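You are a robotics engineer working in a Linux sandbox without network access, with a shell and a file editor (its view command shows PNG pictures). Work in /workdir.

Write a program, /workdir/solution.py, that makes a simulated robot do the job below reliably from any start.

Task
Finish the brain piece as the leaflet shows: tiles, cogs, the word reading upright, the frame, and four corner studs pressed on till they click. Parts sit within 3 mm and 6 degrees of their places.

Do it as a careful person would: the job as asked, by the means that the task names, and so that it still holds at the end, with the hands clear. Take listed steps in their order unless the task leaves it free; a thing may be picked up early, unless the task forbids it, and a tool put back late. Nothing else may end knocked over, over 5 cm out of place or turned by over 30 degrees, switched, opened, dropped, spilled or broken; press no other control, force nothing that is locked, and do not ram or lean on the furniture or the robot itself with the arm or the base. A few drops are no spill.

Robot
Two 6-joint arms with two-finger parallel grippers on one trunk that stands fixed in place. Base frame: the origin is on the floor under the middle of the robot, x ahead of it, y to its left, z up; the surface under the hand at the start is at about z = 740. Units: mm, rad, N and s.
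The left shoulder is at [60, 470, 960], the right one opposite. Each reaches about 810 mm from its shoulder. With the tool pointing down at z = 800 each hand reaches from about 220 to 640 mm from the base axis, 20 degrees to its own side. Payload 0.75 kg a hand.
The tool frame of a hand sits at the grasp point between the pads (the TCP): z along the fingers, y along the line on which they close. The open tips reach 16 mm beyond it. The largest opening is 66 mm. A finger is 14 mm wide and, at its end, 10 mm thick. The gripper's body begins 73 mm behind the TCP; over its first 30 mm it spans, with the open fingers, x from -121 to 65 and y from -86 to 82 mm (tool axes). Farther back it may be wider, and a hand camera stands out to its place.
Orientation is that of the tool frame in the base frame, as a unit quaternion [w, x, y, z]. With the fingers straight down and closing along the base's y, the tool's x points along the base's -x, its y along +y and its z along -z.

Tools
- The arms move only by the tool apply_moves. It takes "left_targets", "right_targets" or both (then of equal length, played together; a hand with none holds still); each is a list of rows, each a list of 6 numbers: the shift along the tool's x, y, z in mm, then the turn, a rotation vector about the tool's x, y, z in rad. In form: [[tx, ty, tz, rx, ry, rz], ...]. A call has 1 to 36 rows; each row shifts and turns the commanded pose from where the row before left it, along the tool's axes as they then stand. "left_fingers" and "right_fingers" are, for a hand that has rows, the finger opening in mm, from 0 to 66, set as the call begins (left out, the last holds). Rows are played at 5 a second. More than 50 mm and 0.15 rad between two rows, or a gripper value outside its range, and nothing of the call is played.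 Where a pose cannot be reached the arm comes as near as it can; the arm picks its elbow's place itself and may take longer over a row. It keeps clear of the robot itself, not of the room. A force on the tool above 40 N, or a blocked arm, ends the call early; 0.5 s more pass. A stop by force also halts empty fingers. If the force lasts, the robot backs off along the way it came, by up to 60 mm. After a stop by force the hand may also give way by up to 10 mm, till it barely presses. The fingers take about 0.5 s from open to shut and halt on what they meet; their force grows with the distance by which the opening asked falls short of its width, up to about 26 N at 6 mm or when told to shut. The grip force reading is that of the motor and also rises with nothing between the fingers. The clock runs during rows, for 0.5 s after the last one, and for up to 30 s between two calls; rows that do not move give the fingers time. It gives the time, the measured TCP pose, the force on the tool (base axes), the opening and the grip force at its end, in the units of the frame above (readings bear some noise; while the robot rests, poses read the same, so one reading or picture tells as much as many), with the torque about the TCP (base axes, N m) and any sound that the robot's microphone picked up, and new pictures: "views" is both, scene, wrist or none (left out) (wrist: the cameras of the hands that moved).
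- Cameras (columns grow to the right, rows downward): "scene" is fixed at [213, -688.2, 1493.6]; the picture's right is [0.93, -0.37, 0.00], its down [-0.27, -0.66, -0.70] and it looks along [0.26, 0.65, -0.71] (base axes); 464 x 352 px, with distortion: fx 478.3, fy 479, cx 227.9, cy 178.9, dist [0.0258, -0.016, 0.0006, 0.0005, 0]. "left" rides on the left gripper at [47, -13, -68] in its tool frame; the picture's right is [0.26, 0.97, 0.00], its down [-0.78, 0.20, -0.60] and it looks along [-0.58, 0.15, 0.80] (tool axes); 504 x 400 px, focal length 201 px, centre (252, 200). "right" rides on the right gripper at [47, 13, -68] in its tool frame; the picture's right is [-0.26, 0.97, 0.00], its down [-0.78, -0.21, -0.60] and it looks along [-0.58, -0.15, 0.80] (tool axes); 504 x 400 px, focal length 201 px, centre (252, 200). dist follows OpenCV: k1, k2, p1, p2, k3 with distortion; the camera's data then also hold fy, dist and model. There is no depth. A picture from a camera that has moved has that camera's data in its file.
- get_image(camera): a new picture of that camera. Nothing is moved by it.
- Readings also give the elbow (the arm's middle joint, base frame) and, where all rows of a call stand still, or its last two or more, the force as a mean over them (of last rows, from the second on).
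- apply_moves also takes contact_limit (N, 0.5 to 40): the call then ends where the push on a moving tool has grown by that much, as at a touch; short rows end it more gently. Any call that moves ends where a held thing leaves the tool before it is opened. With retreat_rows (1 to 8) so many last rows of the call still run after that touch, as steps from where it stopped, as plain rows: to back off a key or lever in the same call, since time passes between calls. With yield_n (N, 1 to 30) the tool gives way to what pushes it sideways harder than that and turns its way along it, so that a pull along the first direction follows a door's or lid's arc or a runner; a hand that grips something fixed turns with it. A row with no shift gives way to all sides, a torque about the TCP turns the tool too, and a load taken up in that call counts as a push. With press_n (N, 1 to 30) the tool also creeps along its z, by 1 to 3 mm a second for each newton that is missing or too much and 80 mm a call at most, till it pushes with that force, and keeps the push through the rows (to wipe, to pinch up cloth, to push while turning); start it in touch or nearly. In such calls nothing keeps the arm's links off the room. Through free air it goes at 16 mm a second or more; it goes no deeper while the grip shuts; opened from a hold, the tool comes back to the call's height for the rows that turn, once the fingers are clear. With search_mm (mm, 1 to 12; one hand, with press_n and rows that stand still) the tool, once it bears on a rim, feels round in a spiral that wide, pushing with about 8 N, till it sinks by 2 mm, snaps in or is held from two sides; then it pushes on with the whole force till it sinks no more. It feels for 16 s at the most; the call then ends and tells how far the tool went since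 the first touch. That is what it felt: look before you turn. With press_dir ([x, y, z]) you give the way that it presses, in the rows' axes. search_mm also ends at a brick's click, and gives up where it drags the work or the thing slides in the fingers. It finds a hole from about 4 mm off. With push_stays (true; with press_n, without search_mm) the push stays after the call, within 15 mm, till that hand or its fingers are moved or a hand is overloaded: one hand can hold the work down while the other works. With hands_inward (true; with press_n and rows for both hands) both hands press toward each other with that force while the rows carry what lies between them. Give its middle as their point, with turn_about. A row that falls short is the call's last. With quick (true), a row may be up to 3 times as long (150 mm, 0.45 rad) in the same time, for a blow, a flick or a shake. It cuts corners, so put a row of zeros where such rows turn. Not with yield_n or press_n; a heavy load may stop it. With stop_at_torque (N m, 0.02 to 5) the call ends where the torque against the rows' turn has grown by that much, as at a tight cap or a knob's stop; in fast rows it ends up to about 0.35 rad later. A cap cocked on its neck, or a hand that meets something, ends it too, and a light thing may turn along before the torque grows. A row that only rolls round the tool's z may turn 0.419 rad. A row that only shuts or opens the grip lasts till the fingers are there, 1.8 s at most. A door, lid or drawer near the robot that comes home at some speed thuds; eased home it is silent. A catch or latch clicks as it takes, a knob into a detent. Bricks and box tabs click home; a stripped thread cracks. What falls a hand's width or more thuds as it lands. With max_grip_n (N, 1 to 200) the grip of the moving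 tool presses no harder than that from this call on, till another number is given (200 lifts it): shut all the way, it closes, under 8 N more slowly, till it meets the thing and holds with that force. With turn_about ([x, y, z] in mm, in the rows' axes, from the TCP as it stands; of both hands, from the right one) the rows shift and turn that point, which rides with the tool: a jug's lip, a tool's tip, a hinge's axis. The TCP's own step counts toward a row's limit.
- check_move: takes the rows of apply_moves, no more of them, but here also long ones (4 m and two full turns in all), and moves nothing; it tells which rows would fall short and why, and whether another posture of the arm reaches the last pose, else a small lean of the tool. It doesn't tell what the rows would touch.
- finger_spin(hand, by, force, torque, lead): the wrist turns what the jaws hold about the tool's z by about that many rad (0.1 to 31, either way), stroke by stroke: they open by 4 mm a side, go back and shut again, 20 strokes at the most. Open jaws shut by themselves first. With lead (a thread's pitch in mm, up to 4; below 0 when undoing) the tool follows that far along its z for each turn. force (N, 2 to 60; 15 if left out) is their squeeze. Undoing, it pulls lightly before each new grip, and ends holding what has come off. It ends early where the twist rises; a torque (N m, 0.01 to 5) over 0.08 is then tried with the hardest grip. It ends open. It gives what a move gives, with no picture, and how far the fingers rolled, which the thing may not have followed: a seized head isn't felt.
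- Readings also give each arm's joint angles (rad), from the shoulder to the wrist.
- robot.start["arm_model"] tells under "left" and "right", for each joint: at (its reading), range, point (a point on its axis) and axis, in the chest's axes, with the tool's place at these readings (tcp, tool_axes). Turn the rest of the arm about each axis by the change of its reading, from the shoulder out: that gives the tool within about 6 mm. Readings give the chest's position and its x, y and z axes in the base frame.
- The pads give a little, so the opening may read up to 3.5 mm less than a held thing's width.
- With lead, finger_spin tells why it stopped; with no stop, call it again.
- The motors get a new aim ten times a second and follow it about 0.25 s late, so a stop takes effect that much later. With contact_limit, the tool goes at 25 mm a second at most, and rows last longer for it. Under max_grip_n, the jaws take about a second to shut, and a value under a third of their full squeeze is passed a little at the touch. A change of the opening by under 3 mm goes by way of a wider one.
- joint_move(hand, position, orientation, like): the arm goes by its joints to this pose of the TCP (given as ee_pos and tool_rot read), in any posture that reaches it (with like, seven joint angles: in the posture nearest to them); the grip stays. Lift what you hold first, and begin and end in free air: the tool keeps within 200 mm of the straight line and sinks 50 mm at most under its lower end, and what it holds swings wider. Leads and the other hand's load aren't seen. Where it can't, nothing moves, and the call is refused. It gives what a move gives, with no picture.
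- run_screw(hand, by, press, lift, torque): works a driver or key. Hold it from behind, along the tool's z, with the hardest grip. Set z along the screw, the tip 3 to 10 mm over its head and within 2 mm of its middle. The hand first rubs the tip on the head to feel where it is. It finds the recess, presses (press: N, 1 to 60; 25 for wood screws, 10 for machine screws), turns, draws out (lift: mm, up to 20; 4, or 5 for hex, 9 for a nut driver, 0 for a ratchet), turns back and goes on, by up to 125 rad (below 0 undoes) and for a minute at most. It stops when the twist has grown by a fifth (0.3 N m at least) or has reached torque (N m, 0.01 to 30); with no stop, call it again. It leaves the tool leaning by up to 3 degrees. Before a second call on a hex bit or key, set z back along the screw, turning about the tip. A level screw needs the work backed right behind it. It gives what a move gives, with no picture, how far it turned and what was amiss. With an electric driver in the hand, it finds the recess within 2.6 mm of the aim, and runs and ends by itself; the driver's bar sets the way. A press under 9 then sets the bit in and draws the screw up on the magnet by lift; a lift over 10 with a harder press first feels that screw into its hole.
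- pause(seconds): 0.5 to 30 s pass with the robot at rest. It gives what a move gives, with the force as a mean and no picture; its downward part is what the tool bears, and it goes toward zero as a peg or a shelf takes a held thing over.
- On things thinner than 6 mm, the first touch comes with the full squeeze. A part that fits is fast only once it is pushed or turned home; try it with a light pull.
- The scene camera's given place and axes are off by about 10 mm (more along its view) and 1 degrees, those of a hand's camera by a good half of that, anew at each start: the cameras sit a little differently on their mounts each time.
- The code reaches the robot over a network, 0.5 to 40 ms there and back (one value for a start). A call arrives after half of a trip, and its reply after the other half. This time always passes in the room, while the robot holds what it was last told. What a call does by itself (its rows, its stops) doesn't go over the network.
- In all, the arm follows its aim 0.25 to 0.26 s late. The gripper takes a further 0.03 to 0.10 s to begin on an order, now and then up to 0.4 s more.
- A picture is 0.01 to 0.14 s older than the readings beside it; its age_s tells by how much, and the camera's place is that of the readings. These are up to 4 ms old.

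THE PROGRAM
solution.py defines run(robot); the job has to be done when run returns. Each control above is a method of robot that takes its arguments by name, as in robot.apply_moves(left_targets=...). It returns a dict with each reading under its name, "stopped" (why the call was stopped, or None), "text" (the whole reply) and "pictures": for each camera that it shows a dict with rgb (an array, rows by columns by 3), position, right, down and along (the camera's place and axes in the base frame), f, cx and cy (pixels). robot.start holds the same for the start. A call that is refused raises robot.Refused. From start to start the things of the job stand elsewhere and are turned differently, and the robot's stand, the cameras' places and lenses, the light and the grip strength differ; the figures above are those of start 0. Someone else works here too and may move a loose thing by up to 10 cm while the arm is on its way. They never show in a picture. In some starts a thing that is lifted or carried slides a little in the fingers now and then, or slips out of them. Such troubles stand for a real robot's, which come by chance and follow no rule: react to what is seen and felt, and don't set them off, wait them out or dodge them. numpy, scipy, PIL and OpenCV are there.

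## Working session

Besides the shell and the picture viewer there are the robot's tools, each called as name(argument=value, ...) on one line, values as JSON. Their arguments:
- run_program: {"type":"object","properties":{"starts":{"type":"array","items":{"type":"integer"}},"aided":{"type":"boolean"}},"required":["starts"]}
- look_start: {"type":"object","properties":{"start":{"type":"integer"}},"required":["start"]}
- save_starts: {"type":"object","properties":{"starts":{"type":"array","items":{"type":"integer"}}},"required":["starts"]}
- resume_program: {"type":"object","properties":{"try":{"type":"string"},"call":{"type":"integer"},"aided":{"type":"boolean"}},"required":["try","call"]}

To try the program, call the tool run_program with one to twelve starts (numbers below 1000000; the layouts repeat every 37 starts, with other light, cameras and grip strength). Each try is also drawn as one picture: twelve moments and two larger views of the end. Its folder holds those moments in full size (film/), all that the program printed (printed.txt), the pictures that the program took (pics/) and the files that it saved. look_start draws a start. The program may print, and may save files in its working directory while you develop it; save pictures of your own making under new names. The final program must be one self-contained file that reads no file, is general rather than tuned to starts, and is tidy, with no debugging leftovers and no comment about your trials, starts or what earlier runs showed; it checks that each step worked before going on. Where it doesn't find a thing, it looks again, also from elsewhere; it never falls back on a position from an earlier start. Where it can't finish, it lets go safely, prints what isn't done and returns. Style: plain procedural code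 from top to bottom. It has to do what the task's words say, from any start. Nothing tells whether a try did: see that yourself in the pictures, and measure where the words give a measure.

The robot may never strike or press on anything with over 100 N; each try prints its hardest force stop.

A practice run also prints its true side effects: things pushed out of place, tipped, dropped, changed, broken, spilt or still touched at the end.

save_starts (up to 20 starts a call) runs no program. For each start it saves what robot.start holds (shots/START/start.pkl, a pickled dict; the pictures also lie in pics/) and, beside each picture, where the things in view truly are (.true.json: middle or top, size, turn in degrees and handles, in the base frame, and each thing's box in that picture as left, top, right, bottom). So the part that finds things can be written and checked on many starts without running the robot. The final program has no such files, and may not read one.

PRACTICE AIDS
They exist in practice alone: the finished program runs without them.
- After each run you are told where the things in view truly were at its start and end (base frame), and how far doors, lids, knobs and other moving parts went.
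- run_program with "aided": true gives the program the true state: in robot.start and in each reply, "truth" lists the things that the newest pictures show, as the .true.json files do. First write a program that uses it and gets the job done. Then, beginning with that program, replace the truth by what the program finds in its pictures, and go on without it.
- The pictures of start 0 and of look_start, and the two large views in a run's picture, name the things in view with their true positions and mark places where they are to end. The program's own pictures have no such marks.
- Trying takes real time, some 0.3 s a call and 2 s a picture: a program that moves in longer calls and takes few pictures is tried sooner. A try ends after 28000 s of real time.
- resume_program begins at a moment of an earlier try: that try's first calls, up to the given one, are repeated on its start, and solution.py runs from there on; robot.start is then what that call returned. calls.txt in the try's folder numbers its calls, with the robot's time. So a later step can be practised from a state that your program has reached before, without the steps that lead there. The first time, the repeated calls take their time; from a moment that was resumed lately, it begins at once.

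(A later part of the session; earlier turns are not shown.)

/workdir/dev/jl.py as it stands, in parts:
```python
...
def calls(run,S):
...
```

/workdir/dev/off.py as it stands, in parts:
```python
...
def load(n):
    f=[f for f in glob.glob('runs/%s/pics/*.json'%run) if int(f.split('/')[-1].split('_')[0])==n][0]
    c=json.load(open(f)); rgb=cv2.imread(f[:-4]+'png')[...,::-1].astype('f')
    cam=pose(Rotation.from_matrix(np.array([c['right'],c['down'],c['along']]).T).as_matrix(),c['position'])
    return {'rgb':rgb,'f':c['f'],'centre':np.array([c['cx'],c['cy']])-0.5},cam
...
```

```bash
cd /workdir && cat > dev/trail.py <<'E'
import sys, glob, json, numpy as np
d=sys.argv[1]; lo,hi=int(sys.argv[2]),int(sys.argv[3])
times={int(l.split()[0]):l.split()[1] for l in open(d+'/calls.txt')}
for f in sorted(glob.glob(d+'/pics/*.json'),key=lambda f:int(f.split('/')[-1].split('_')[0])):
    n=int(f.split('/')[-1].split('_')[0])
    if lo<=n<=hi:
        c=json.load(open(f)); print(f.split('/')[-1][:-5],times.get(n),np.round(c['position']).astype(int),np.round(c['along'],2))
E
python3 dev/trail.py runs/042_start2013 400 760
```

```text
400_right 624.8 [ 547 -305  974] [ 0.76  0.12 -0.64]
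401_right 626.8 [ 600 -361  880] [ 0.14  0.68 -0.72]
402_right 632.7 [ 597 -358  850] [ 0.14  0.68 -0.72]
412_right 641.4 [ 596 -360  862] [ 0.13  0.68 -0.72]
413_right 643.1 [ 409 -117  881] [ 0.14  0.67 -0.73]
414_right 647.6 [ 410 -119  880] [ 0.14  0.71 -0.69]
428_right 674.9 [ 410 -118  849] [ 0.14  0.7  -0.7 ]
432_right 686.3 [ 410 -118  843] [ 0.14  0.7  -0.7 ]
439_right 705.8 [ 410 -117  835] [ 0.14  0.7  -0.7 ]
443_right 716.2 [322  -3 981] [ 0.71  0.31 -0.64]
444_right 720.6 [374 -73 981] [ 0.71  0.31 -0.63]
445_right 722.6 [ 553 -226  963] [ 0.81  0.11 -0.58]
447_right 729.5 [ 584 -310  962] [ 0.81  0.11 -0.58]
448_right 730.3 [ 629 -358  874] [ 0.43  0.66 -0.62]
449_right 731.0 [ 628 -358  841] [ 0.42  0.66 -0.62]
459_right 744.2 [ 627 -358  847] [ 0.42  0.65 -0.63]
460_right 744.9 [ 375 -371  843] [ 0.71  0.35 -0.62]
470_right 762.3 [ 448 -232  984] [ 0.55 -0.26 -0.8 ]
472_right 768.9 [ 440 -321  991] [ 0.55 -0.25 -0.8 ]
475_left 771.3 [ 266  297 1019] [ 0.51  0.12 -0.85]
476_left 772.0 [ 286  173 1018] [ 0.47 -0.3  -0.83]
477_left 772.7 [380  66 994] [ 0.17 -0.7  -0.69]
478_left 773.4 [335  54 955] [ 0.68 -0.08 -0.73]
479_left 774.2 [391  50 985] [ 0.85 -0.13 -0.51]
480_left 775.4 [ 456  239 1010] [ 0.7  -0.37 -0.61]
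481_left 777.1 [ 422  355 1008] [ 0.67  0.28 -0.68]
483_right 782.5 [ 261 -306 1020] [ 0.49 -0.17 -0.85]
485_right 783.9 [ 287 -180 1016] [ 0.48  0.25 -0.84]
486_right 784.6 [381 -75 992] [ 0.18  0.66 -0.73]
487_right 785.3 [340 -62 957] [ 0.69  0.02 -0.72]
488_right 786.0 [395 -57 985] [ 0.86  0.08 -0.5 ]
489_right 786.8 [ 454 -244 1009] [ 0.7   0.33 -0.63]
490_right 787.5 [ 416 -361 1010] [ 0.65 -0.32 -0.69]
492_right 788.9 [ 462 -233  980] [ 0.51 -0.44 -0.74]
493_right 789.6 [ 424 -316  982] [ 0.51 -0.43 -0.74]
494_right 790.6 [ 391 -370  880] [ 0.6   0.36 -0.72]
495_right 791.4 [ 391 -369  849] [ 0.59  0.37 -0.72]
506_right 801.2 [ 390 -371  863] [ 0.59  0.37 -0.72]
507_right 804.7 [338 -18 836] [ 0.15  0.67 -0.73]
518_left 820.3 [337 133 982] [ 0.59 -0.08 -0.8 ]
519_left 821.0 [303  48 983] [ 0.59 -0.08 -0.8 ]
520_left 821.7 [340 238 848] [ 0.15 -0.94 -0.32]
521_left 822.5 [339 237 815] [ 0.14 -0.94 -0.32]
531_left 834.9 [340 236 829] [ 0.14 -0.93 -0.33]
532_left 836.0 [576 145 856] [ 0.21 -0.91 -0.37]
544_left 868.4 [578 143 829] [ 0.22 -0.9  -0.37]
553_left 894.7 [579 141 817] [ 0.22 -0.9  -0.37]
557_left 903.1 [514 115 948] [ 0.78 -0.47 -0.41]
558_left 903.8 [457  49 949] [ 0.78 -0.47 -0.41]
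559_left 904.6 [577 175 874] [ 0.84 -0.36 -0.4 ]
560_left 905.4 [528 102 871] [ 0.84 -0.35 -0.41]
561_left 906.1 [565 126 848] [ 0.88 -0.34 -0.32]
563_left 907.5 [569 127 817] [ 0.88 -0.35 -0.32]
580_left 938.9 [567 126 825] [ 0.88 -0.35 -0.32]
582_left 945.2 [494 156 874] [-0.55 -0.77 -0.33]
584_left 950.0 [454 141 911] [ 0.47 -0.48 -0.74]
585_left 953.2 [377  92 910] [ 0.47 -0.48 -0.74]
588_left 960.6 [ 256  297 1019] [ 0.41  0.32 -0.85]
589_left 963.3 [ 261  170 1012] [ 0.55 -0.07 -0.83]
590_left 966.9 [336  70 990] [ 0.46 -0.56 -0.69]
591_left 969.0 [321  42 952] [ 0.65  0.23 -0.73]
593_left 974.9 [376  30 985] [ 0.83  0.25 -0.5 ]
594_left 977.2 [ 432  221 1005] [ 0.79 -0.02 -0.61]
595_left 981.4 [ 420  346 1003] [ 0.48  0.54 -0.69]
597_right 991.7 [ 254 -304 1014] [ 0.39 -0.36 -0.85]
598_right 993.2 [ 265 -177 1012] [ 0.55  0.02 -0.83]
599_right 994.0 [340 -77 987] [ 0.46  0.52 -0.72]
600_right 994.7 [328 -53 950] [ 0.65 -0.28 -0.71]
601_right 995.4 [380 -40 980] [ 0.82 -0.3  -0.48]
602_right 996.1 [ 432 -233 1005] [ 0.79 -0.02 -0.62]
603_right 996.9 [ 418 -355 1004] [ 0.45 -0.58 -0.68]
605_left 998.3 [471 188 895] [ 0.72  0.1  -0.69]
606_left 999.4 [465  97 895] [ 0.72  0.1  -0.69]
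607_left 1001.1 [490  77 855] [ 0.32  0.85 -0.42]
608_left 1006.4 [489  79 824] [ 0.32  0.85 -0.42]
618_left 1021.6 [490  78 833] [ 0.32  0.85 -0.42]
619_left 1029.9 [429 221 866] [ 0.18  0.08 -0.98]
628_left 1037.6 [441 276 908] [ 0.51 -0.32 -0.8 ]
629_left 1039.1 [374 212 909] [ 0.51 -0.32 -0.8 ]
632_left 1045.7 [ 244  335 1010] [ 0.5   0.14 -0.85]
633_left 1046.4 [ 262  208 1009] [ 0.48 -0.28 -0.83]
634_left 1047.2 [354 103 983] [ 0.2  -0.7  -0.69]
635_left 1047.9 [313  88 946] [ 0.68 -0.03 -0.73]
636_left 1049.5 [370  79 976] [ 0.86 -0.08 -0.5 ]
637_left 1051.4 [433 272 998] [ 0.72 -0.33 -0.6 ]
638_left 1055.2 [401 390 998] [ 0.66  0.32 -0.68]
641_right 1063.3 [ 242 -342 1009] [ 0.48 -0.19 -0.85]
642_right 1064.0 [ 264 -219 1007] [ 0.49  0.22 -0.84]
643_right 1064.8 [ 355 -111  982] [ 0.21  0.65 -0.73]
644_right 1065.5 [318 -97 945] [ 0.69 -0.01 -0.72]
645_right 1066.2 [372 -91 975] [ 0.86  0.04 -0.5 ]
646_right 1066.9 [ 431 -281  998] [ 0.71  0.29 -0.64]
647_right 1067.6 [ 396 -396  996] [ 0.63 -0.36 -0.69]
649_left 1070.3 [403 298 902] [ 0.64 -0.2  -0.75]
650_left 1076.4 [356 222 900] [ 0.64 -0.21 -0.74]
651_left 1077.2 [500 284 839] [-0.89 -0.39 -0.25]
652_left 1077.9 [500 283 809] [-0.89 -0.39 -0.25]
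661_left 1094.6 [497 282 821] [-0.89 -0.39 -0.25]
662_left 1095.3 [407 284 868] [ 0.08 -0.17 -0.98]
672_left 1107.4 [425 315 907] [ 0.52 -0.1  -0.85]
673_left 1108.2 [383 237 908] [ 0.52 -0.09 -0.85]
674_left 1108.9 [497 346 834] [-0.77 -0.62 -0.17]
675_left 1109.6 [497 345 803] [-0.77 -0.62 -0.17]
684_left 1116.9 [495 347 815] [-0.76 -0.62 -0.16]
685_left 1118.9 [424 313 870] [ 0.05 -0.25 -0.97]
693_left 1138.9 [459 330 908] [ 0.33 -0.42 -0.84]
694_left 1139.7 [375 297 910] [ 0.34 -0.42 -0.84]
695_left 1144.5 [466 390 832] [-0.34 -0.92 -0.17]
697_left 1146.8 [467 391 801] [-0.34 -0.93 -0.17]
705_left 1158.0 [464 390 815] [-0.34 -0.93 -0.16]
706_left 1159.3 [423 298 866] [ 0.25  0.03 -0.97]
713_left 1164.3 [453 341 910] [ 0.36 -0.48 -0.8 ]
714_left 1165.0 [370 309 912] [ 0.36 -0.48 -0.8 ]
715_left 1165.8 [387 317 880] [ 0.64 -0.2  -0.74]
716_left 1166.7 [386 318 851] [ 0.64 -0.19 -0.75]
726_left 1189.2 [387 316 866] [ 0.64 -0.19 -0.74]
727_left 1190.7 [374 117 888] [ 0.57 -0.34 -0.75]
739_left 1204.1 [374 115 859] [ 0.57 -0.33 -0.76]
744_left 1207.7 [424 131 929] [ 0.51 -0.32 -0.8 ]
745_left 1208.5 [359  69 931] [ 0.51 -0.31 -0.8 ]
748_right 1210.6 [ 328 -120  897] [ 0.52  0.26 -0.81]
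749_right 1211.3 [ 391 -183  897] [ 0.51  0.26 -0.82]
752_left 1214.9 [329 -77 844] [ 0.59 -0.73 -0.33]
753_left 1216.8 [330 -80 817] [ 0.59 -0.74 -0.32]
760_left 1233.7 [328 -75 816] [ 0.58 -0.73 -0.35]
```

```bash
cd /workdir && cat > dev/mo.py <<'E'
import sys, cv2, numpy as np
d=sys.argv[1]; ims=[]
for n in sys.argv[2:]:
    im=cv2.imread('%s/pics/%s.png'%(d,n)); im=cv2.resize(im,(504,400)); cv2.putText(im,n,(4,16),0,0.55,(0,255,255),2); ims.append(im)
while len(ims)%3: ims.append(ims[0]*0)
cv2.imwrite('dev/a.png',np.vstack([np.hstack(ims[i:i+3]) for i in range(0,len(ims),3)]))
E
python3 dev/mo.py runs/042_start2013 559_left 561_left 563_left 580_left 582_left 584_left 605_left 608_left 618_left; python3 dev/trail.py runs/042_start2013 760 1100 | awk '{print}' | head -130
```

```text
760_left 1233.7 [328 -75 816] [ 0.58 -0.73 -0.35]
762_left 1239.4 [517 120 855] [ 0.89 -0.32 -0.33]
773_left 1269.5 [518 120 827] [ 0.89 -0.32 -0.34]
777_left 1281.7 [543 168 905] [ 0.79 -0.37 -0.49]
778_left 1283.8 [494  94 908] [ 0.8  -0.37 -0.48]
782_right 1295.1 [ 392 -220  904] [ 0.57  0.11 -0.81]
783_right 1297.8 [ 435 -296  904] [ 0.56  0.11 -0.82]
784_right 1301.0 [ 387 -275  873] [ 0.67  0.19 -0.71]
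785_right 1303.5 [ 387 -274  847] [ 0.68  0.19 -0.71]
795_right 1332.5 [ 386 -276  859] [ 0.67  0.19 -0.72]
796_right 1337.5 [ 377 -117  884] [ 0.6   0.37 -0.71]
808_right 1368.0 [ 378 -117  855] [ 0.59  0.36 -0.72]
812_right 1379.3 [359 -73 928] [ 0.56  0.32 -0.76]
813_right 1381.9 [ 425 -134  929] [ 0.56  0.32 -0.77]
816_left 1393.6 [ 258  278 1008] [ 0.43  0.28 -0.86]
817_left 1394.3 [ 265  151 1005] [ 0.55 -0.11 -0.83]
818_left 1396.7 [347  50 980] [ 0.41 -0.6  -0.69]
819_left 1399.6 [326  25 944] [ 0.66  0.18 -0.73]
820_left 1402.4 [380  15 975] [ 0.84  0.19 -0.5 ]
821_left 1405.9 [436 207 993] [ 0.78 -0.09 -0.62]
822_left 1408.1 [421 327 993] [ 0.52  0.5  -0.69]
825_right 1416.2 [ 259 -286 1005] [ 0.41 -0.33 -0.85]
826_right 1418.4 [ 269 -159 1003] [ 0.55  0.06 -0.83]
827_right 1421.3 [350 -60 980] [ 0.43  0.55 -0.72]
828_right 1424.0 [330 -35 938] [ 0.66 -0.23 -0.71]
829_right 1427.6 [383 -25 975] [ 0.84 -0.24 -0.48]
830_right 1429.7 [ 437 -216  991] [ 0.77  0.04 -0.63]
831_right 1432.5 [ 419 -337  992] [ 0.49 -0.54 -0.68]
833_left 1438.0 [566 184 872] [ 0.85 -0.35 -0.4 ]
834_left 1442.9 [518 109 870] [ 0.84 -0.35 -0.41]
837_left 1450.0 [ 268  322 1008] [ 0.49  0.18 -0.85]
838_left 1452.0 [ 286  195 1004] [ 0.51 -0.23 -0.83]
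839_left 1454.9 [374  93 981] [ 0.27 -0.67 -0.69]
840_left 1457.6 [339  74 940] [ 0.69  0.04 -0.73]
841_left 1461.2 [395  66 971] [ 0.86 -0.   -0.51]
842_left 1463.3 [455 257 990] [ 0.75 -0.26 -0.61]
843_left 1466.1 [430 373 992] [ 0.62  0.38 -0.69]
845_right 1471.5 [ 268 -329 1008] [ 0.47 -0.23 -0.85]
846_right 1473.5 [ 288 -205 1004] [ 0.51  0.18 -0.84]
847_right 1476.4 [ 375 -102  981] [ 0.29  0.63 -0.72]
849_right 1482.7 [342 -84 938] [ 0.69 -0.09 -0.72]
850_right 1484.8 [398 -74 970] [ 0.87 -0.05 -0.5 ]
851_right 1487.6 [ 452 -268  992] [ 0.73  0.22 -0.65]
852_right 1490.7 [ 426 -384  993] [ 0.6  -0.42 -0.69]
854_left 1498.2 [590 191 871] [ 0.72 -0.57 -0.4 ]
855_left 1500.2 [522 130 860] [ 0.71 -0.56 -0.42]
858_left 1507.5 [ 275  312 1012] [ 0.46  0.24 -0.85]
859_left 1510.5 [ 287  186 1008] [ 0.54 -0.17 -0.83]
860_left 1513.2 [369  85 986] [ 0.35 -0.64 -0.69]
861_left 1516.8 [344  64 946] [ 0.68  0.11 -0.73]
862_left 1518.9 [398  54 982] [ 0.86  0.09 -0.5 ]
863_left 1521.6 [456 246 995] [ 0.77 -0.17 -0.61]
864_left 1524.8 [435 366 996] [ 0.57  0.45 -0.69]
866_right 1529.2 [ 272 -320 1011] [ 0.45 -0.29 -0.85]
867_right 1532.2 [ 289 -195 1008] [ 0.54  0.12 -0.84]
868_right 1535.0 [373 -94 984] [ 0.36  0.59 -0.72]
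869_right 1538.5 [346 -72 942] [ 0.68 -0.16 -0.72]
870_right 1540.6 [400 -62 979] [ 0.86 -0.14 -0.49]
871_right 1543.4 [ 456 -255  993] [ 0.76  0.13 -0.64]
872_right 1546.5 [ 433 -373  993] [ 0.54 -0.49 -0.68]
875_left 1555.8 [589 192 873] [ 0.72 -0.56 -0.4 ]
876_left 1560.8 [523 133 862] [ 0.72 -0.56 -0.42]
879_left 1566.6 [ 262  283 1018] [ 0.46  0.23 -0.86]
880_left 1569.3 [ 275  155 1013] [ 0.53 -0.18 -0.83]
881_left 1572.9 [359  55 988] [ 0.34 -0.64 -0.69]
882_left 1575.0 [332  32 948] [ 0.68  0.11 -0.73]
883_left 1577.8 [385  24 988] [ 0.86  0.09 -0.5 ]
884_left 1580.9 [ 445  214 1000] [ 0.77 -0.17 -0.61]
885_left 1583.3 [ 423  333 1001] [ 0.57  0.44 -0.69]
887_right 1588.3 [ 262 -292 1016] [ 0.44 -0.29 -0.85]
888_right 1591.1 [ 277 -163 1013] [ 0.54  0.11 -0.83]
889_right 1594.6 [361 -63 990] [ 0.37  0.59 -0.72]
890_right 1596.8 [336 -42 943] [ 0.68 -0.17 -0.72]
891_right 1599.5 [391 -33 984] [ 0.86 -0.15 -0.48]
892_right 1602.6 [ 446 -224  998] [ 0.76  0.13 -0.63]
893_right 1605.0 [ 421 -343  998] [ 0.55 -0.49 -0.68]
895_left 1612.1 [566 182 872] [ 0.84 -0.35 -0.41]
896_left 1616.0 [520 106 872] [ 0.84 -0.36 -0.4 ]
899_left 1619.1 [ 247  335 1021] [ 0.49  0.18 -0.85]
900_left 1619.8 [ 261  206 1018] [ 0.51 -0.23 -0.83]
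902_left 1621.2 [350 103 995] [ 0.27 -0.67 -0.69]
903_left 1622.0 [315  86 954] [ 0.69  0.03 -0.73]
904_left 1623.1 [370  78 982] [ 0.86  0.   -0.51]
905_left 1624.6 [ 435  266 1008] [ 0.75 -0.27 -0.6 ]
906_left 1626.0 [ 404  385 1006] [ 0.62  0.38 -0.69]
908_right 1630.2 [ 244 -340 1024] [ 0.47 -0.23 -0.85]
909_right 1632.1 [ 263 -217 1019] [ 0.52  0.18 -0.84]
910_right 1636.6 [ 352 -113  995] [ 0.29  0.63 -0.72]
911_right 1637.3 [321 -94 955] [ 0.69 -0.09 -0.72]
912_right 1639.7 [373 -84 984] [ 0.87 -0.04 -0.5 ]
913_right 1642.6 [ 431 -277 1004] [ 0.74  0.22 -0.64]
914_right 1645.3 [ 404 -394 1006] [ 0.59 -0.42 -0.69]
916_left 1651.0 [585 195 863] [ 0.73 -0.6  -0.33]
917_left 1653.8 [518 135 852] [ 0.73 -0.59 -0.34]
920_left 1661.8 [ 249  295 1022] [ 0.43  0.28 -0.86]
921_left 1664.7 [ 258  168 1019] [ 0.55 -0.12 -0.83]
922_left 1667.4 [337  67 997] [ 0.42 -0.6  -0.69]
923_left 1671.0 [316  44 958] [ 0.66  0.18 -0.73]
924_left 1673.1 [369  31 992] [ 0.84  0.18 -0.5 ]
925_left 1675.8 [ 430  224 1009] [ 0.78 -0.09 -0.61]
926_left 1679.0 [ 413  346 1008] [ 0.52  0.5  -0.69]
928_right 1686.6 [ 249 -303 1023] [ 0.42 -0.33 -0.85]
929_right 1688.5 [ 261 -176 1019] [ 0.55  0.06 -0.83]
931_right 1694.6 [339 -75 995] [ 0.43  0.55 -0.72]
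932_right 1696.8 [321 -52 952] [ 0.66 -0.24 -0.71]
933_right 1699.7 [378 -40 990] [ 0.84 -0.24 -0.48]
934_right 1702.4 [ 427 -233 1005] [ 0.77  0.04 -0.64]
935_right 1706.0 [ 411 -355 1008] [ 0.49 -0.54 -0.68]
937_left 1710.8 [567 180 871] [ 0.84 -0.36 -0.4 ]
938_left 1714.0 [518 108 867] [ 0.84 -0.36 -0.41]
941_left 1721.8 [ 257  300 1022] [ 0.5   0.14 -0.85]
942_left 1724.5 [ 277  174 1018] [ 0.49 -0.28 -0.83]
943_left 1728.1 [369  68 995] [ 0.2  -0.7  -0.69]
944_left 1730.2 [328  56 950] [ 0.68 -0.03 -0.73]
945_left 1733.0 [383  48 986] [ 0.86 -0.08 -0.51]
946_left 1736.1 [ 448  236 1006] [ 0.72 -0.33 -0.61]
947_left 1738.6 [ 415  354 1006] [ 0.65  0.32 -0.69]
949_right 1746.2 [ 257 -306 1022] [ 0.49 -0.19 -0.85]
950_right 1751.5 [ 279 -182 1018] [ 0.49  0.23 -0.84]
951_right 1752.2 [369 -77 994] [ 0.22  0.65 -0.73]
952_right 1754.6 [332 -62 947] [ 0.69 -0.03 -0.73]
953_right 1757.5 [387 -56 980] [ 0.86  0.03 -0.51]
954_right 1760.3 [ 448 -245 1004] [ 0.71  0.28 -0.64]
955_right 1763.8 [ 412 -362 1007] [ 0.63 -0.36 -0.69]
957_right 1768.7 [509 -96 921] [ 0.8   0.33 -0.51]
958_right 1771.8 [ 561 -170  920] [ 0.79  0.33 -0.51]
959_right 1774.3 [552 -89 862] [ 0.86 -0.02 -0.52]
961_right 1779.6 [553 -88 834] [ 0.86 -0.02 -0.51]
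969_right 1803.7 [550 -89 830] [ 0.84 -0.03 -0.53]
970_right 1809.2 [549 -90 857] [ 0.84 -0.04 -0.55]
```

View /workdir/dev/a.png

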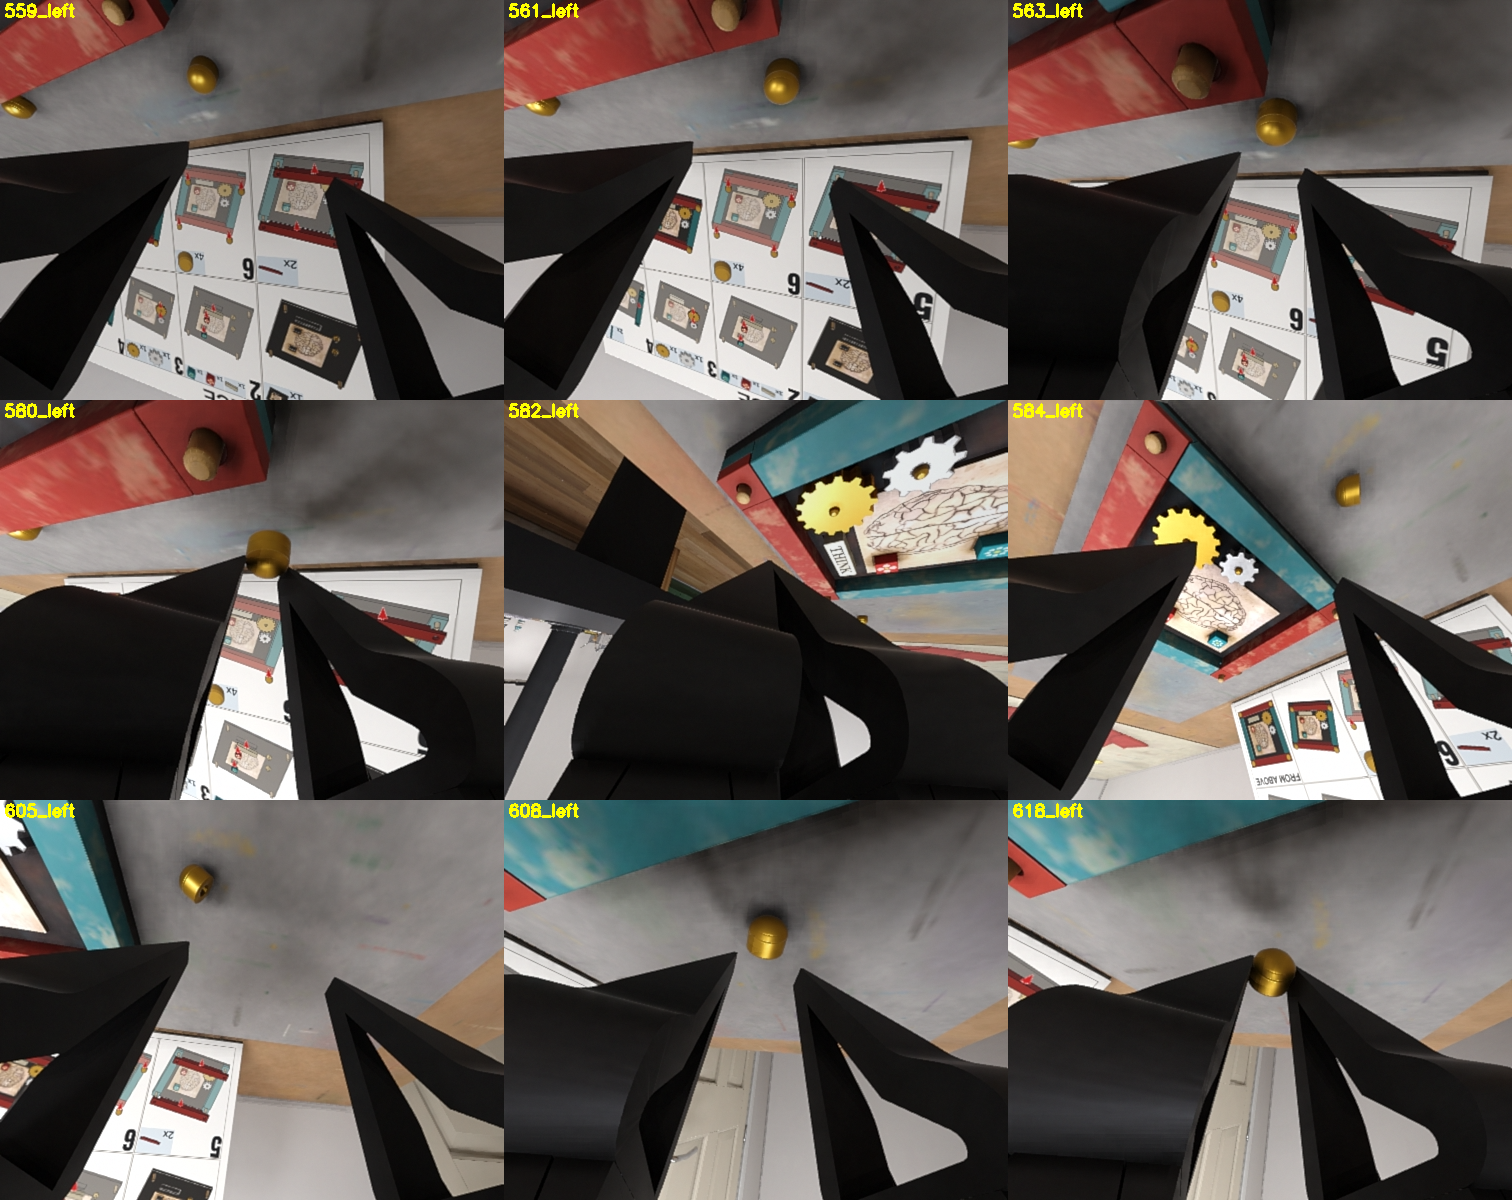

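```bash
cd /workdir && python3 dev/trail.py runs/042_start2013 190 300; python3 dev/trail.py runs/042_start2013 968 1049 | grep -v "10[0-9][0-9]\]" ; python3 dev/mo.py runs/042_start2013 833_left 834_left 854_left 957_right 958_right 959_right 961_right 969_right 970_right
```

```text
191_left 322.0 [405  60 852] [ 0.63 -0.21 -0.75]
198_left 335.0 [406  59 844] [ 0.63 -0.2  -0.75]
203_left 343.5 [440 107 920] [ 0.6  -0.41 -0.69]
204_left 344.2 [376  44 925] [ 0.6  -0.42 -0.68]
207_right 346.4 [ 615 -287  880] [ 0.9   0.02 -0.43]
209_right 348.3 [ 635 -374  880] [ 0.9   0.03 -0.44]
210_right 350.0 [ 646 -346  850] [ 0.88  0.28 -0.39]
211_right 356.1 [ 648 -346  819] [ 0.88  0.28 -0.39]
220_right 362.7 [ 650 -346  831] [ 0.87  0.29 -0.39]
222_right 364.1 [ 572 -395  815] [-0.77  0.59 -0.25]
232_right 386.7 [ 465 -290  924] [ 0.59 -0.01 -0.81]
234_right 388.1 [ 490 -377  925] [ 0.58 -0.02 -0.81]
235_right 388.9 [ 464 -300  881] [ 0.52 -0.52 -0.68]
236_right 389.6 [ 464 -299  848] [ 0.51 -0.53 -0.68]
245_right 410.7 [ 464 -300  866] [ 0.53 -0.52 -0.67]
246_right 412.3 [431 -79 865] [ 0.16  0.65 -0.75]
259_right 431.9 [434 -77 836] [ 0.16  0.65 -0.74]
262_right 434.0 [360 -36 914] [ 0.62  0.45 -0.64]
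263_right 434.8 [426 -93 912] [ 0.62  0.45 -0.65]
264_right 435.6 [515 -88 865] [ 0.83  0.36 -0.44]
266_right 437.0 [ 564 -162  866] [ 0.82  0.36 -0.44]
267_right 437.9 [547 -91 837] [ 0.96  0.08 -0.25]
268_right 440.9 [548 -92 807] [ 0.96  0.08 -0.25]
276_right 447.1 [550 -90 792] [ 0.97  0.07 -0.24]
280_left 452.4 [498 314 989] [ 0.22 -0.56 -0.8 ]
282_left 454.1 [410 304 988] [ 0.22 -0.56 -0.8 ]
283_left 455.7 [416 268 898] [ 0.34  0.16 -0.93]
284_left 457.6 [416 269 866] [ 0.34  0.17 -0.93]
293_left 483.2 [413 269 879] [ 0.33  0.18 -0.93]
296_left 485.4 [560  99 908] [-0.34 -0.14 -0.93]
297_left 486.1 [564  97 905] [-0.38 -0.13 -0.92]
969_right 1803.7 [550 -89 830] [ 0.84 -0.03 -0.53]
970_right 1809.2 [549 -90 857] [ 0.84 -0.04 -0.55]
972_right 1812.1 [509 -93 860] [ 0.82  0.36 -0.44]
973_right 1815.0 [ 557 -168  865] [ 0.82  0.36 -0.44]
978_left 1829.3 [358  95 989] [ 0.45 -0.56 -0.69]
979_left 1831.7 [344  71 952] [ 0.64  0.23 -0.73]
980_left 1833.8 [398  59 985] [ 0.83  0.25 -0.5 ]
981_left 1836.7 [456 249 999] [ 0.79 -0.03 -0.62]
982_left 1839.5 [443 374 999] [ 0.47  0.55 -0.69]
986_right 1851.0 [ 361 -106  988] [ 0.47  0.51 -0.72]
987_right 1853.3 [350 -79 950] [ 0.65 -0.29 -0.71]
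988_right 1858.3 [404 -67 981] [ 0.82 -0.31 -0.48]
992_right 1868.1 [519 -76 848] [ 0.87  0.42 -0.27]
993_right 1871.0 [ 569 -150  845] [ 0.86  0.42 -0.28]
998_left 1885.3 [383  61 985] [ 0.17 -0.71 -0.68]
1000_left 1890.2 [341  51 942] [ 0.68 -0.07 -0.73]
1001_left 1893.1 [396  45 971] [ 0.85 -0.12 -0.51]
1002_left 1895.8 [458 235 996] [ 0.7  -0.37 -0.62]
1003_left 1899.4 [425 352 997] [ 0.67  0.28 -0.68]
1007_right 1909.7 [386 -74 983] [ 0.18  0.66 -0.73]
1008_right 1915.0 [344 -60 934] [ 0.68  0.02 -0.73]
1009_right 1916.9 [400 -54 970] [ 0.86  0.08 -0.5 ]
1010_right 1921.8 [ 461 -246  997] [ 0.69  0.33 -0.64]
1011_right 1922.5 [ 422 -360  996] [ 0.65 -0.32 -0.69]
1013_right 1927.4 [525 -70 861] [ 0.85  0.39 -0.35]
1014_right 1930.1 [ 578 -145  861] [ 0.85  0.4  -0.35]
1019_left 1944.0 [342  70 981] [ 0.47 -0.55 -0.69]
1020_left 1946.1 [330  45 945] [ 0.64  0.24 -0.73]
1021_left 1949.0 [384  31 976] [ 0.82  0.27 -0.5 ]
1022_left 1951.8 [440 225 990] [ 0.79 -0.01 -0.62]
1023_left 1955.3 [426 350 992] [ 0.46  0.56 -0.69]
1027_right 1965.7 [346 -81 981] [ 0.49  0.5  -0.72]
1028_right 1970.7 [335 -54 942] [ 0.64 -0.29 -0.71]
1029_right 1972.6 [391 -40 974] [ 0.82 -0.33 -0.48]
1030_right 1977.9 [ 439 -236  988] [ 0.77 -0.04 -0.63]
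1031_right 1978.6 [ 427 -357  990] [ 0.43 -0.6  -0.68]
1034_right 1986.4 [520 -78 850] [ 0.87  0.4  -0.28]
1035_right 1989.9 [ 572 -150  849] [ 0.86  0.42 -0.27]
1040_left 2002.6 [355 100 981] [ 0.17 -0.71 -0.69]
1041_left 2005.6 [314  89 942] [ 0.68 -0.08 -0.73]
1042_left 2008.3 [370  82 971] [ 0.86 -0.13 -0.5 ]
1043_left 2011.9 [436 271 997] [ 0.71 -0.37 -0.6 ]
1044_left 2014.0 [398 392 992] [ 0.67  0.29 -0.68]
1048_right 2026.1 [ 358 -110  981] [ 0.18  0.67 -0.72]
1049_right 2029.0 [317 -99 938] [ 0.68  0.02 -0.73]
```

View /workdir/dev/a.png

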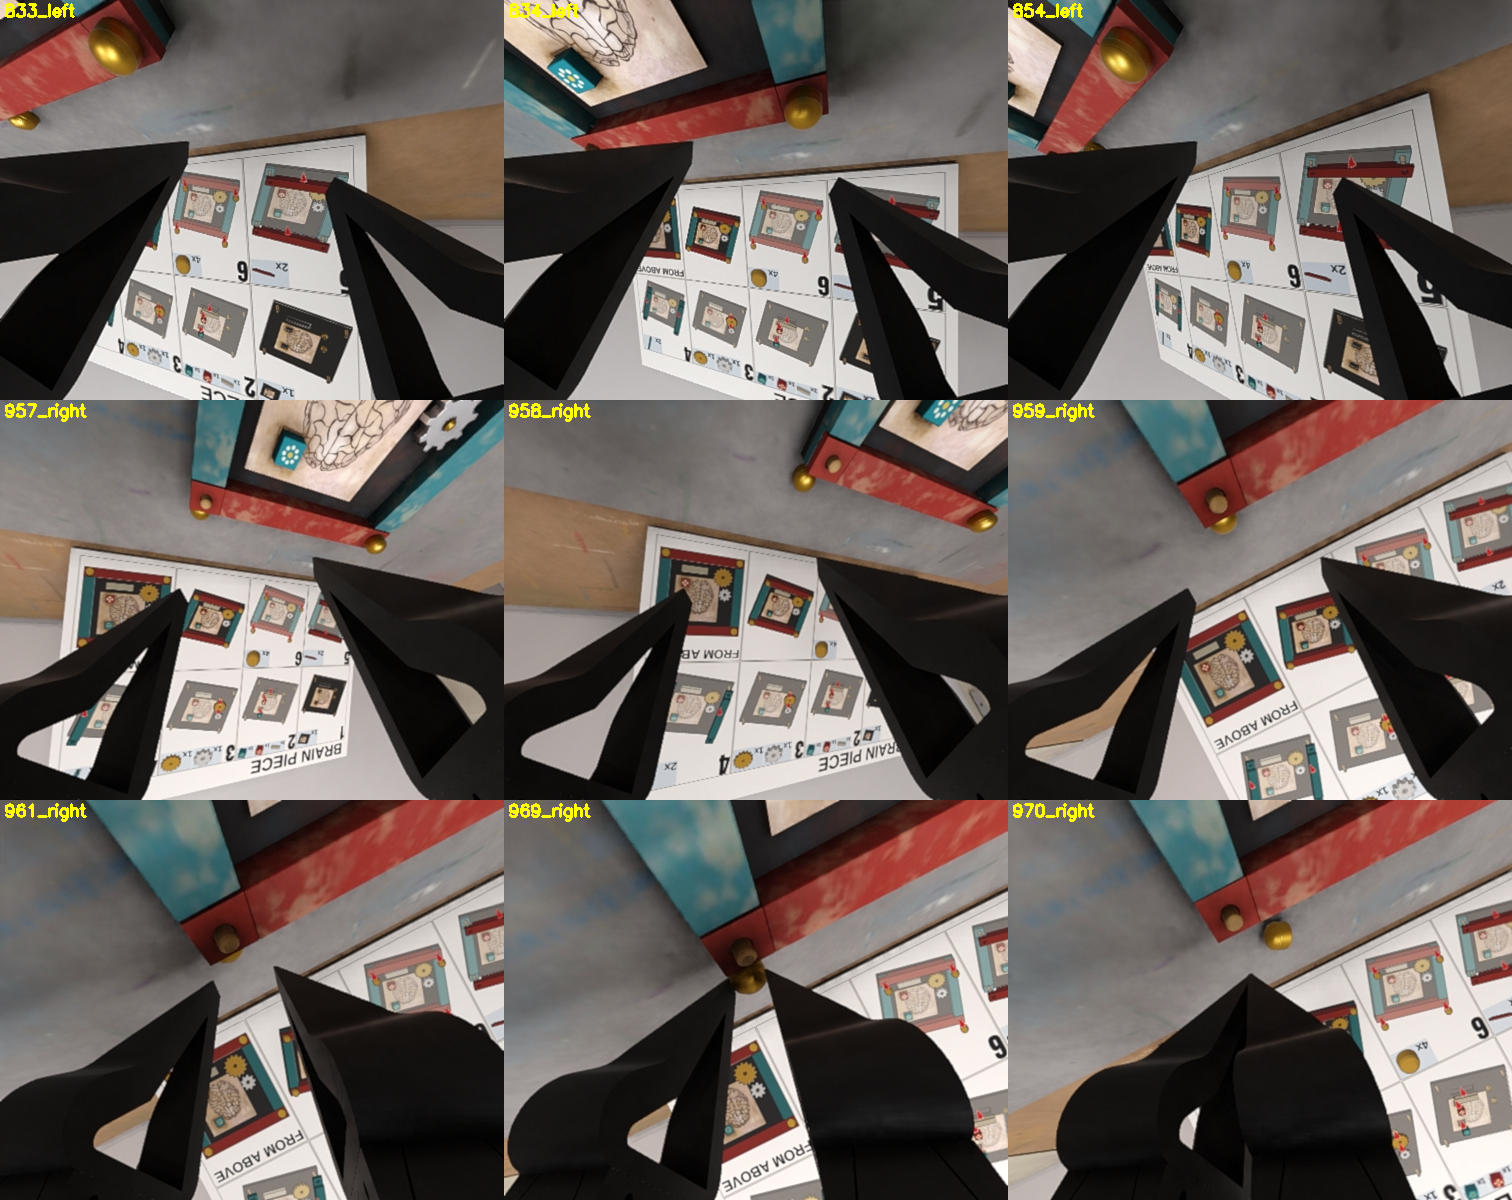

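```bash
cd /workdir && python3 dev/mo.py runs/042_start2013 264_right 267_right 268_right 276_right 972_right 973_right 992_right 993_right 1014_right; sed -n '268,279p;960,971p' runs/042_start2013/calls.txt; ls runs/*start2013* -d; python3 -c "print(2013%37)"; for s in 15 52 89 126 163 1014 1051 ; do ls -d runs/*_start$s 2>/dev/null; done
```

```text
268 440.9 s apply_moves
269 441.9 s apply_moves
270 442.8 s apply_moves
271 443.5 s apply_moves
272 444.2 s apply_moves
273 444.9 s apply_moves
274 445.7 s apply_moves
275 446.4 s apply_moves
276 447.1 s apply_moves
277 447.8 s apply_moves
278 448.7 s apply_moves
279 451.7 s apply_moves
960 1776.7 s apply_moves
961 1779.6 s apply_moves
962 1782.3 s apply_moves
963 1785.9 s apply_moves
964 1788.0 s apply_moves
965 1790.8 s apply_moves
966 1793.9 s apply_moves
967 1796.4 s apply_moves
968 1801.8 s apply_moves
969 1803.7 s apply_moves
970 1809.2 s apply_moves
971 1810.0 s joint_move
runs/042_start2013
15
runs/026_start52
runs/029_start126
runs/036_start163
runs/038_start1014
runs/040_start1051
```

View /workdir/dev/a.png

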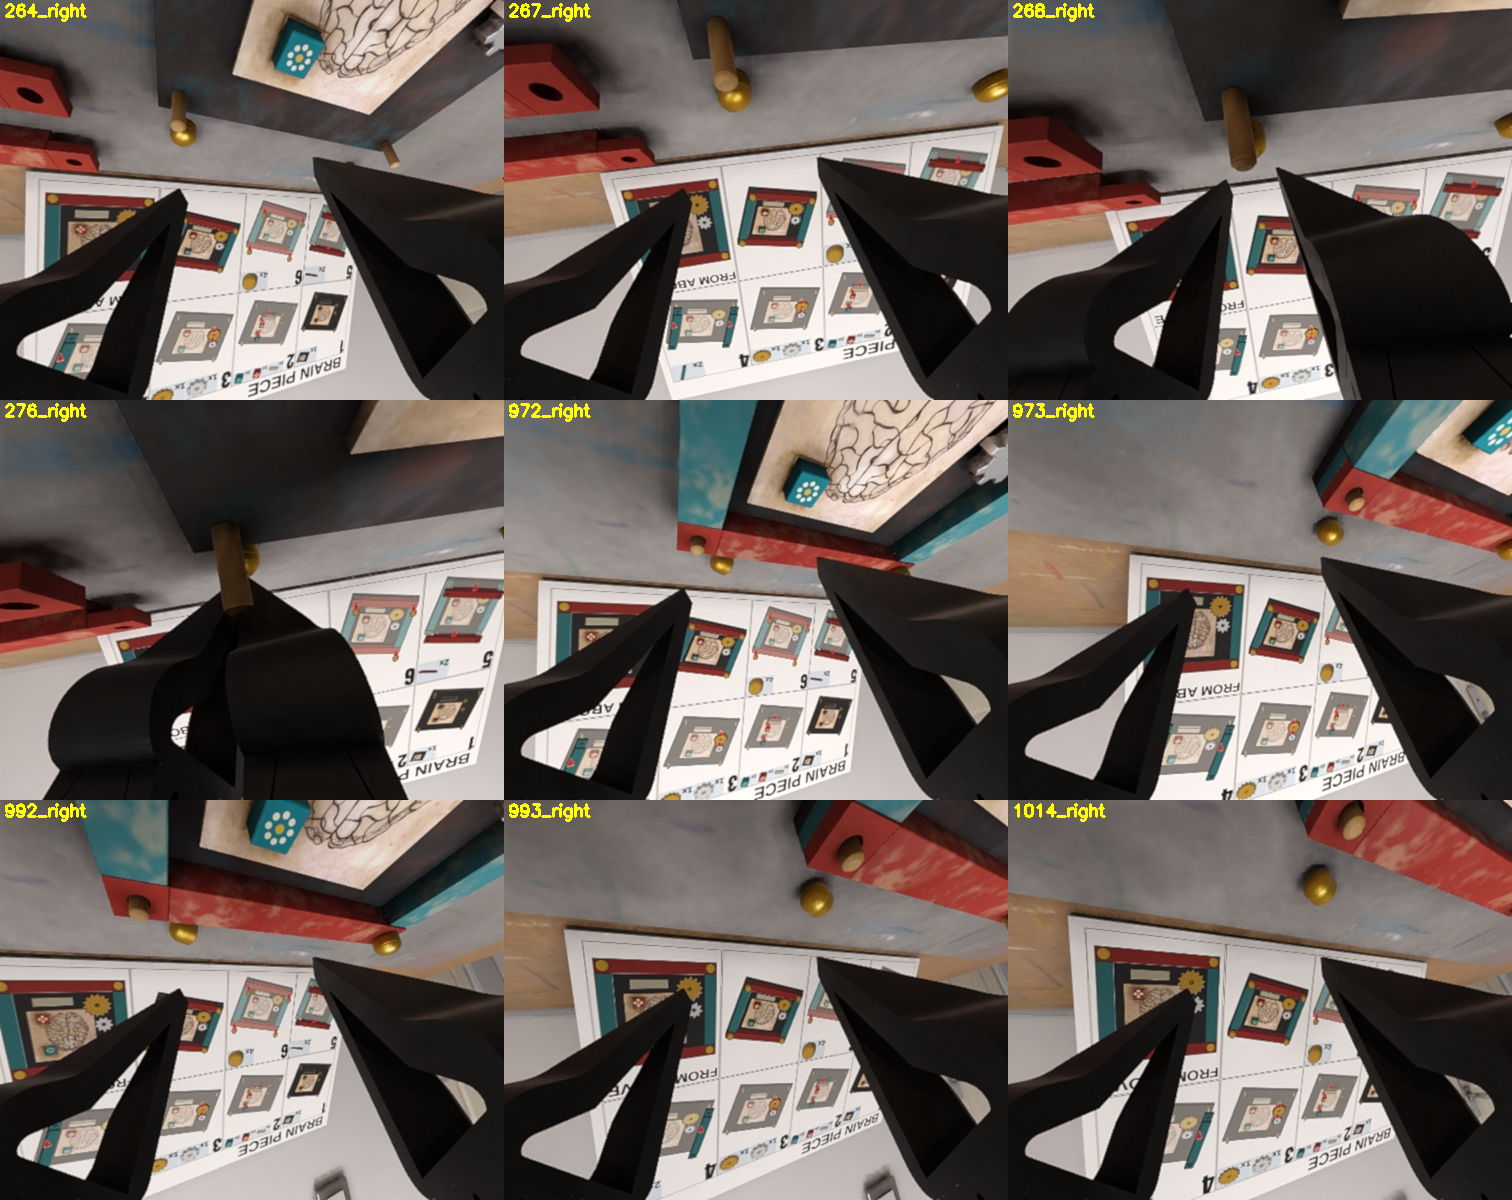

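```bash
cd /workdir && grep -n "MAKE ROOM" -A14 runs/040_start1051/printed.txt | grep -v "lower" | cut -c1-200 | head -30; grep -n "STEP 9" -A60 runs/040_start1051/printed.txt | grep -v "    lower" | cut -c1-200 | head -40; ls runs/040_start1051 | head -30; cat dev/build.sh
```

```text
calls.txt
film
film.png
job0.pkl
job1.pkl
job10.pkl
job11.pkl
job12.pkl
job2.pkl
job3.pkl
job4.pkl
job5.pkl
job6.pkl
job7.pkl
job8.pkl
job9.pkl
log.pkl
notes.txt
pics
printed.txt
snaps.pkl
solution.py
survey0.pkl
survey1.pkl
#!/bin/bash
# usage: build.sh [extra files...]  -> solution.py with debug wrapper ; build.sh final -> clean file
cd /workdir; cat src/*.py | grep -v '#DBG' > dev/final.py; (cat src/*.py; echo 'note = snap = keep = checkpoint = lambda *a: None; CALLS = [0]') > dev/core.py
if [ "$1" = final ]; then cp dev/final.py solution.py; else cat src/*.py dev/wrap.py "$@" > solution.py; fi
python3 -m py_compile solution.py dev/core.py
```

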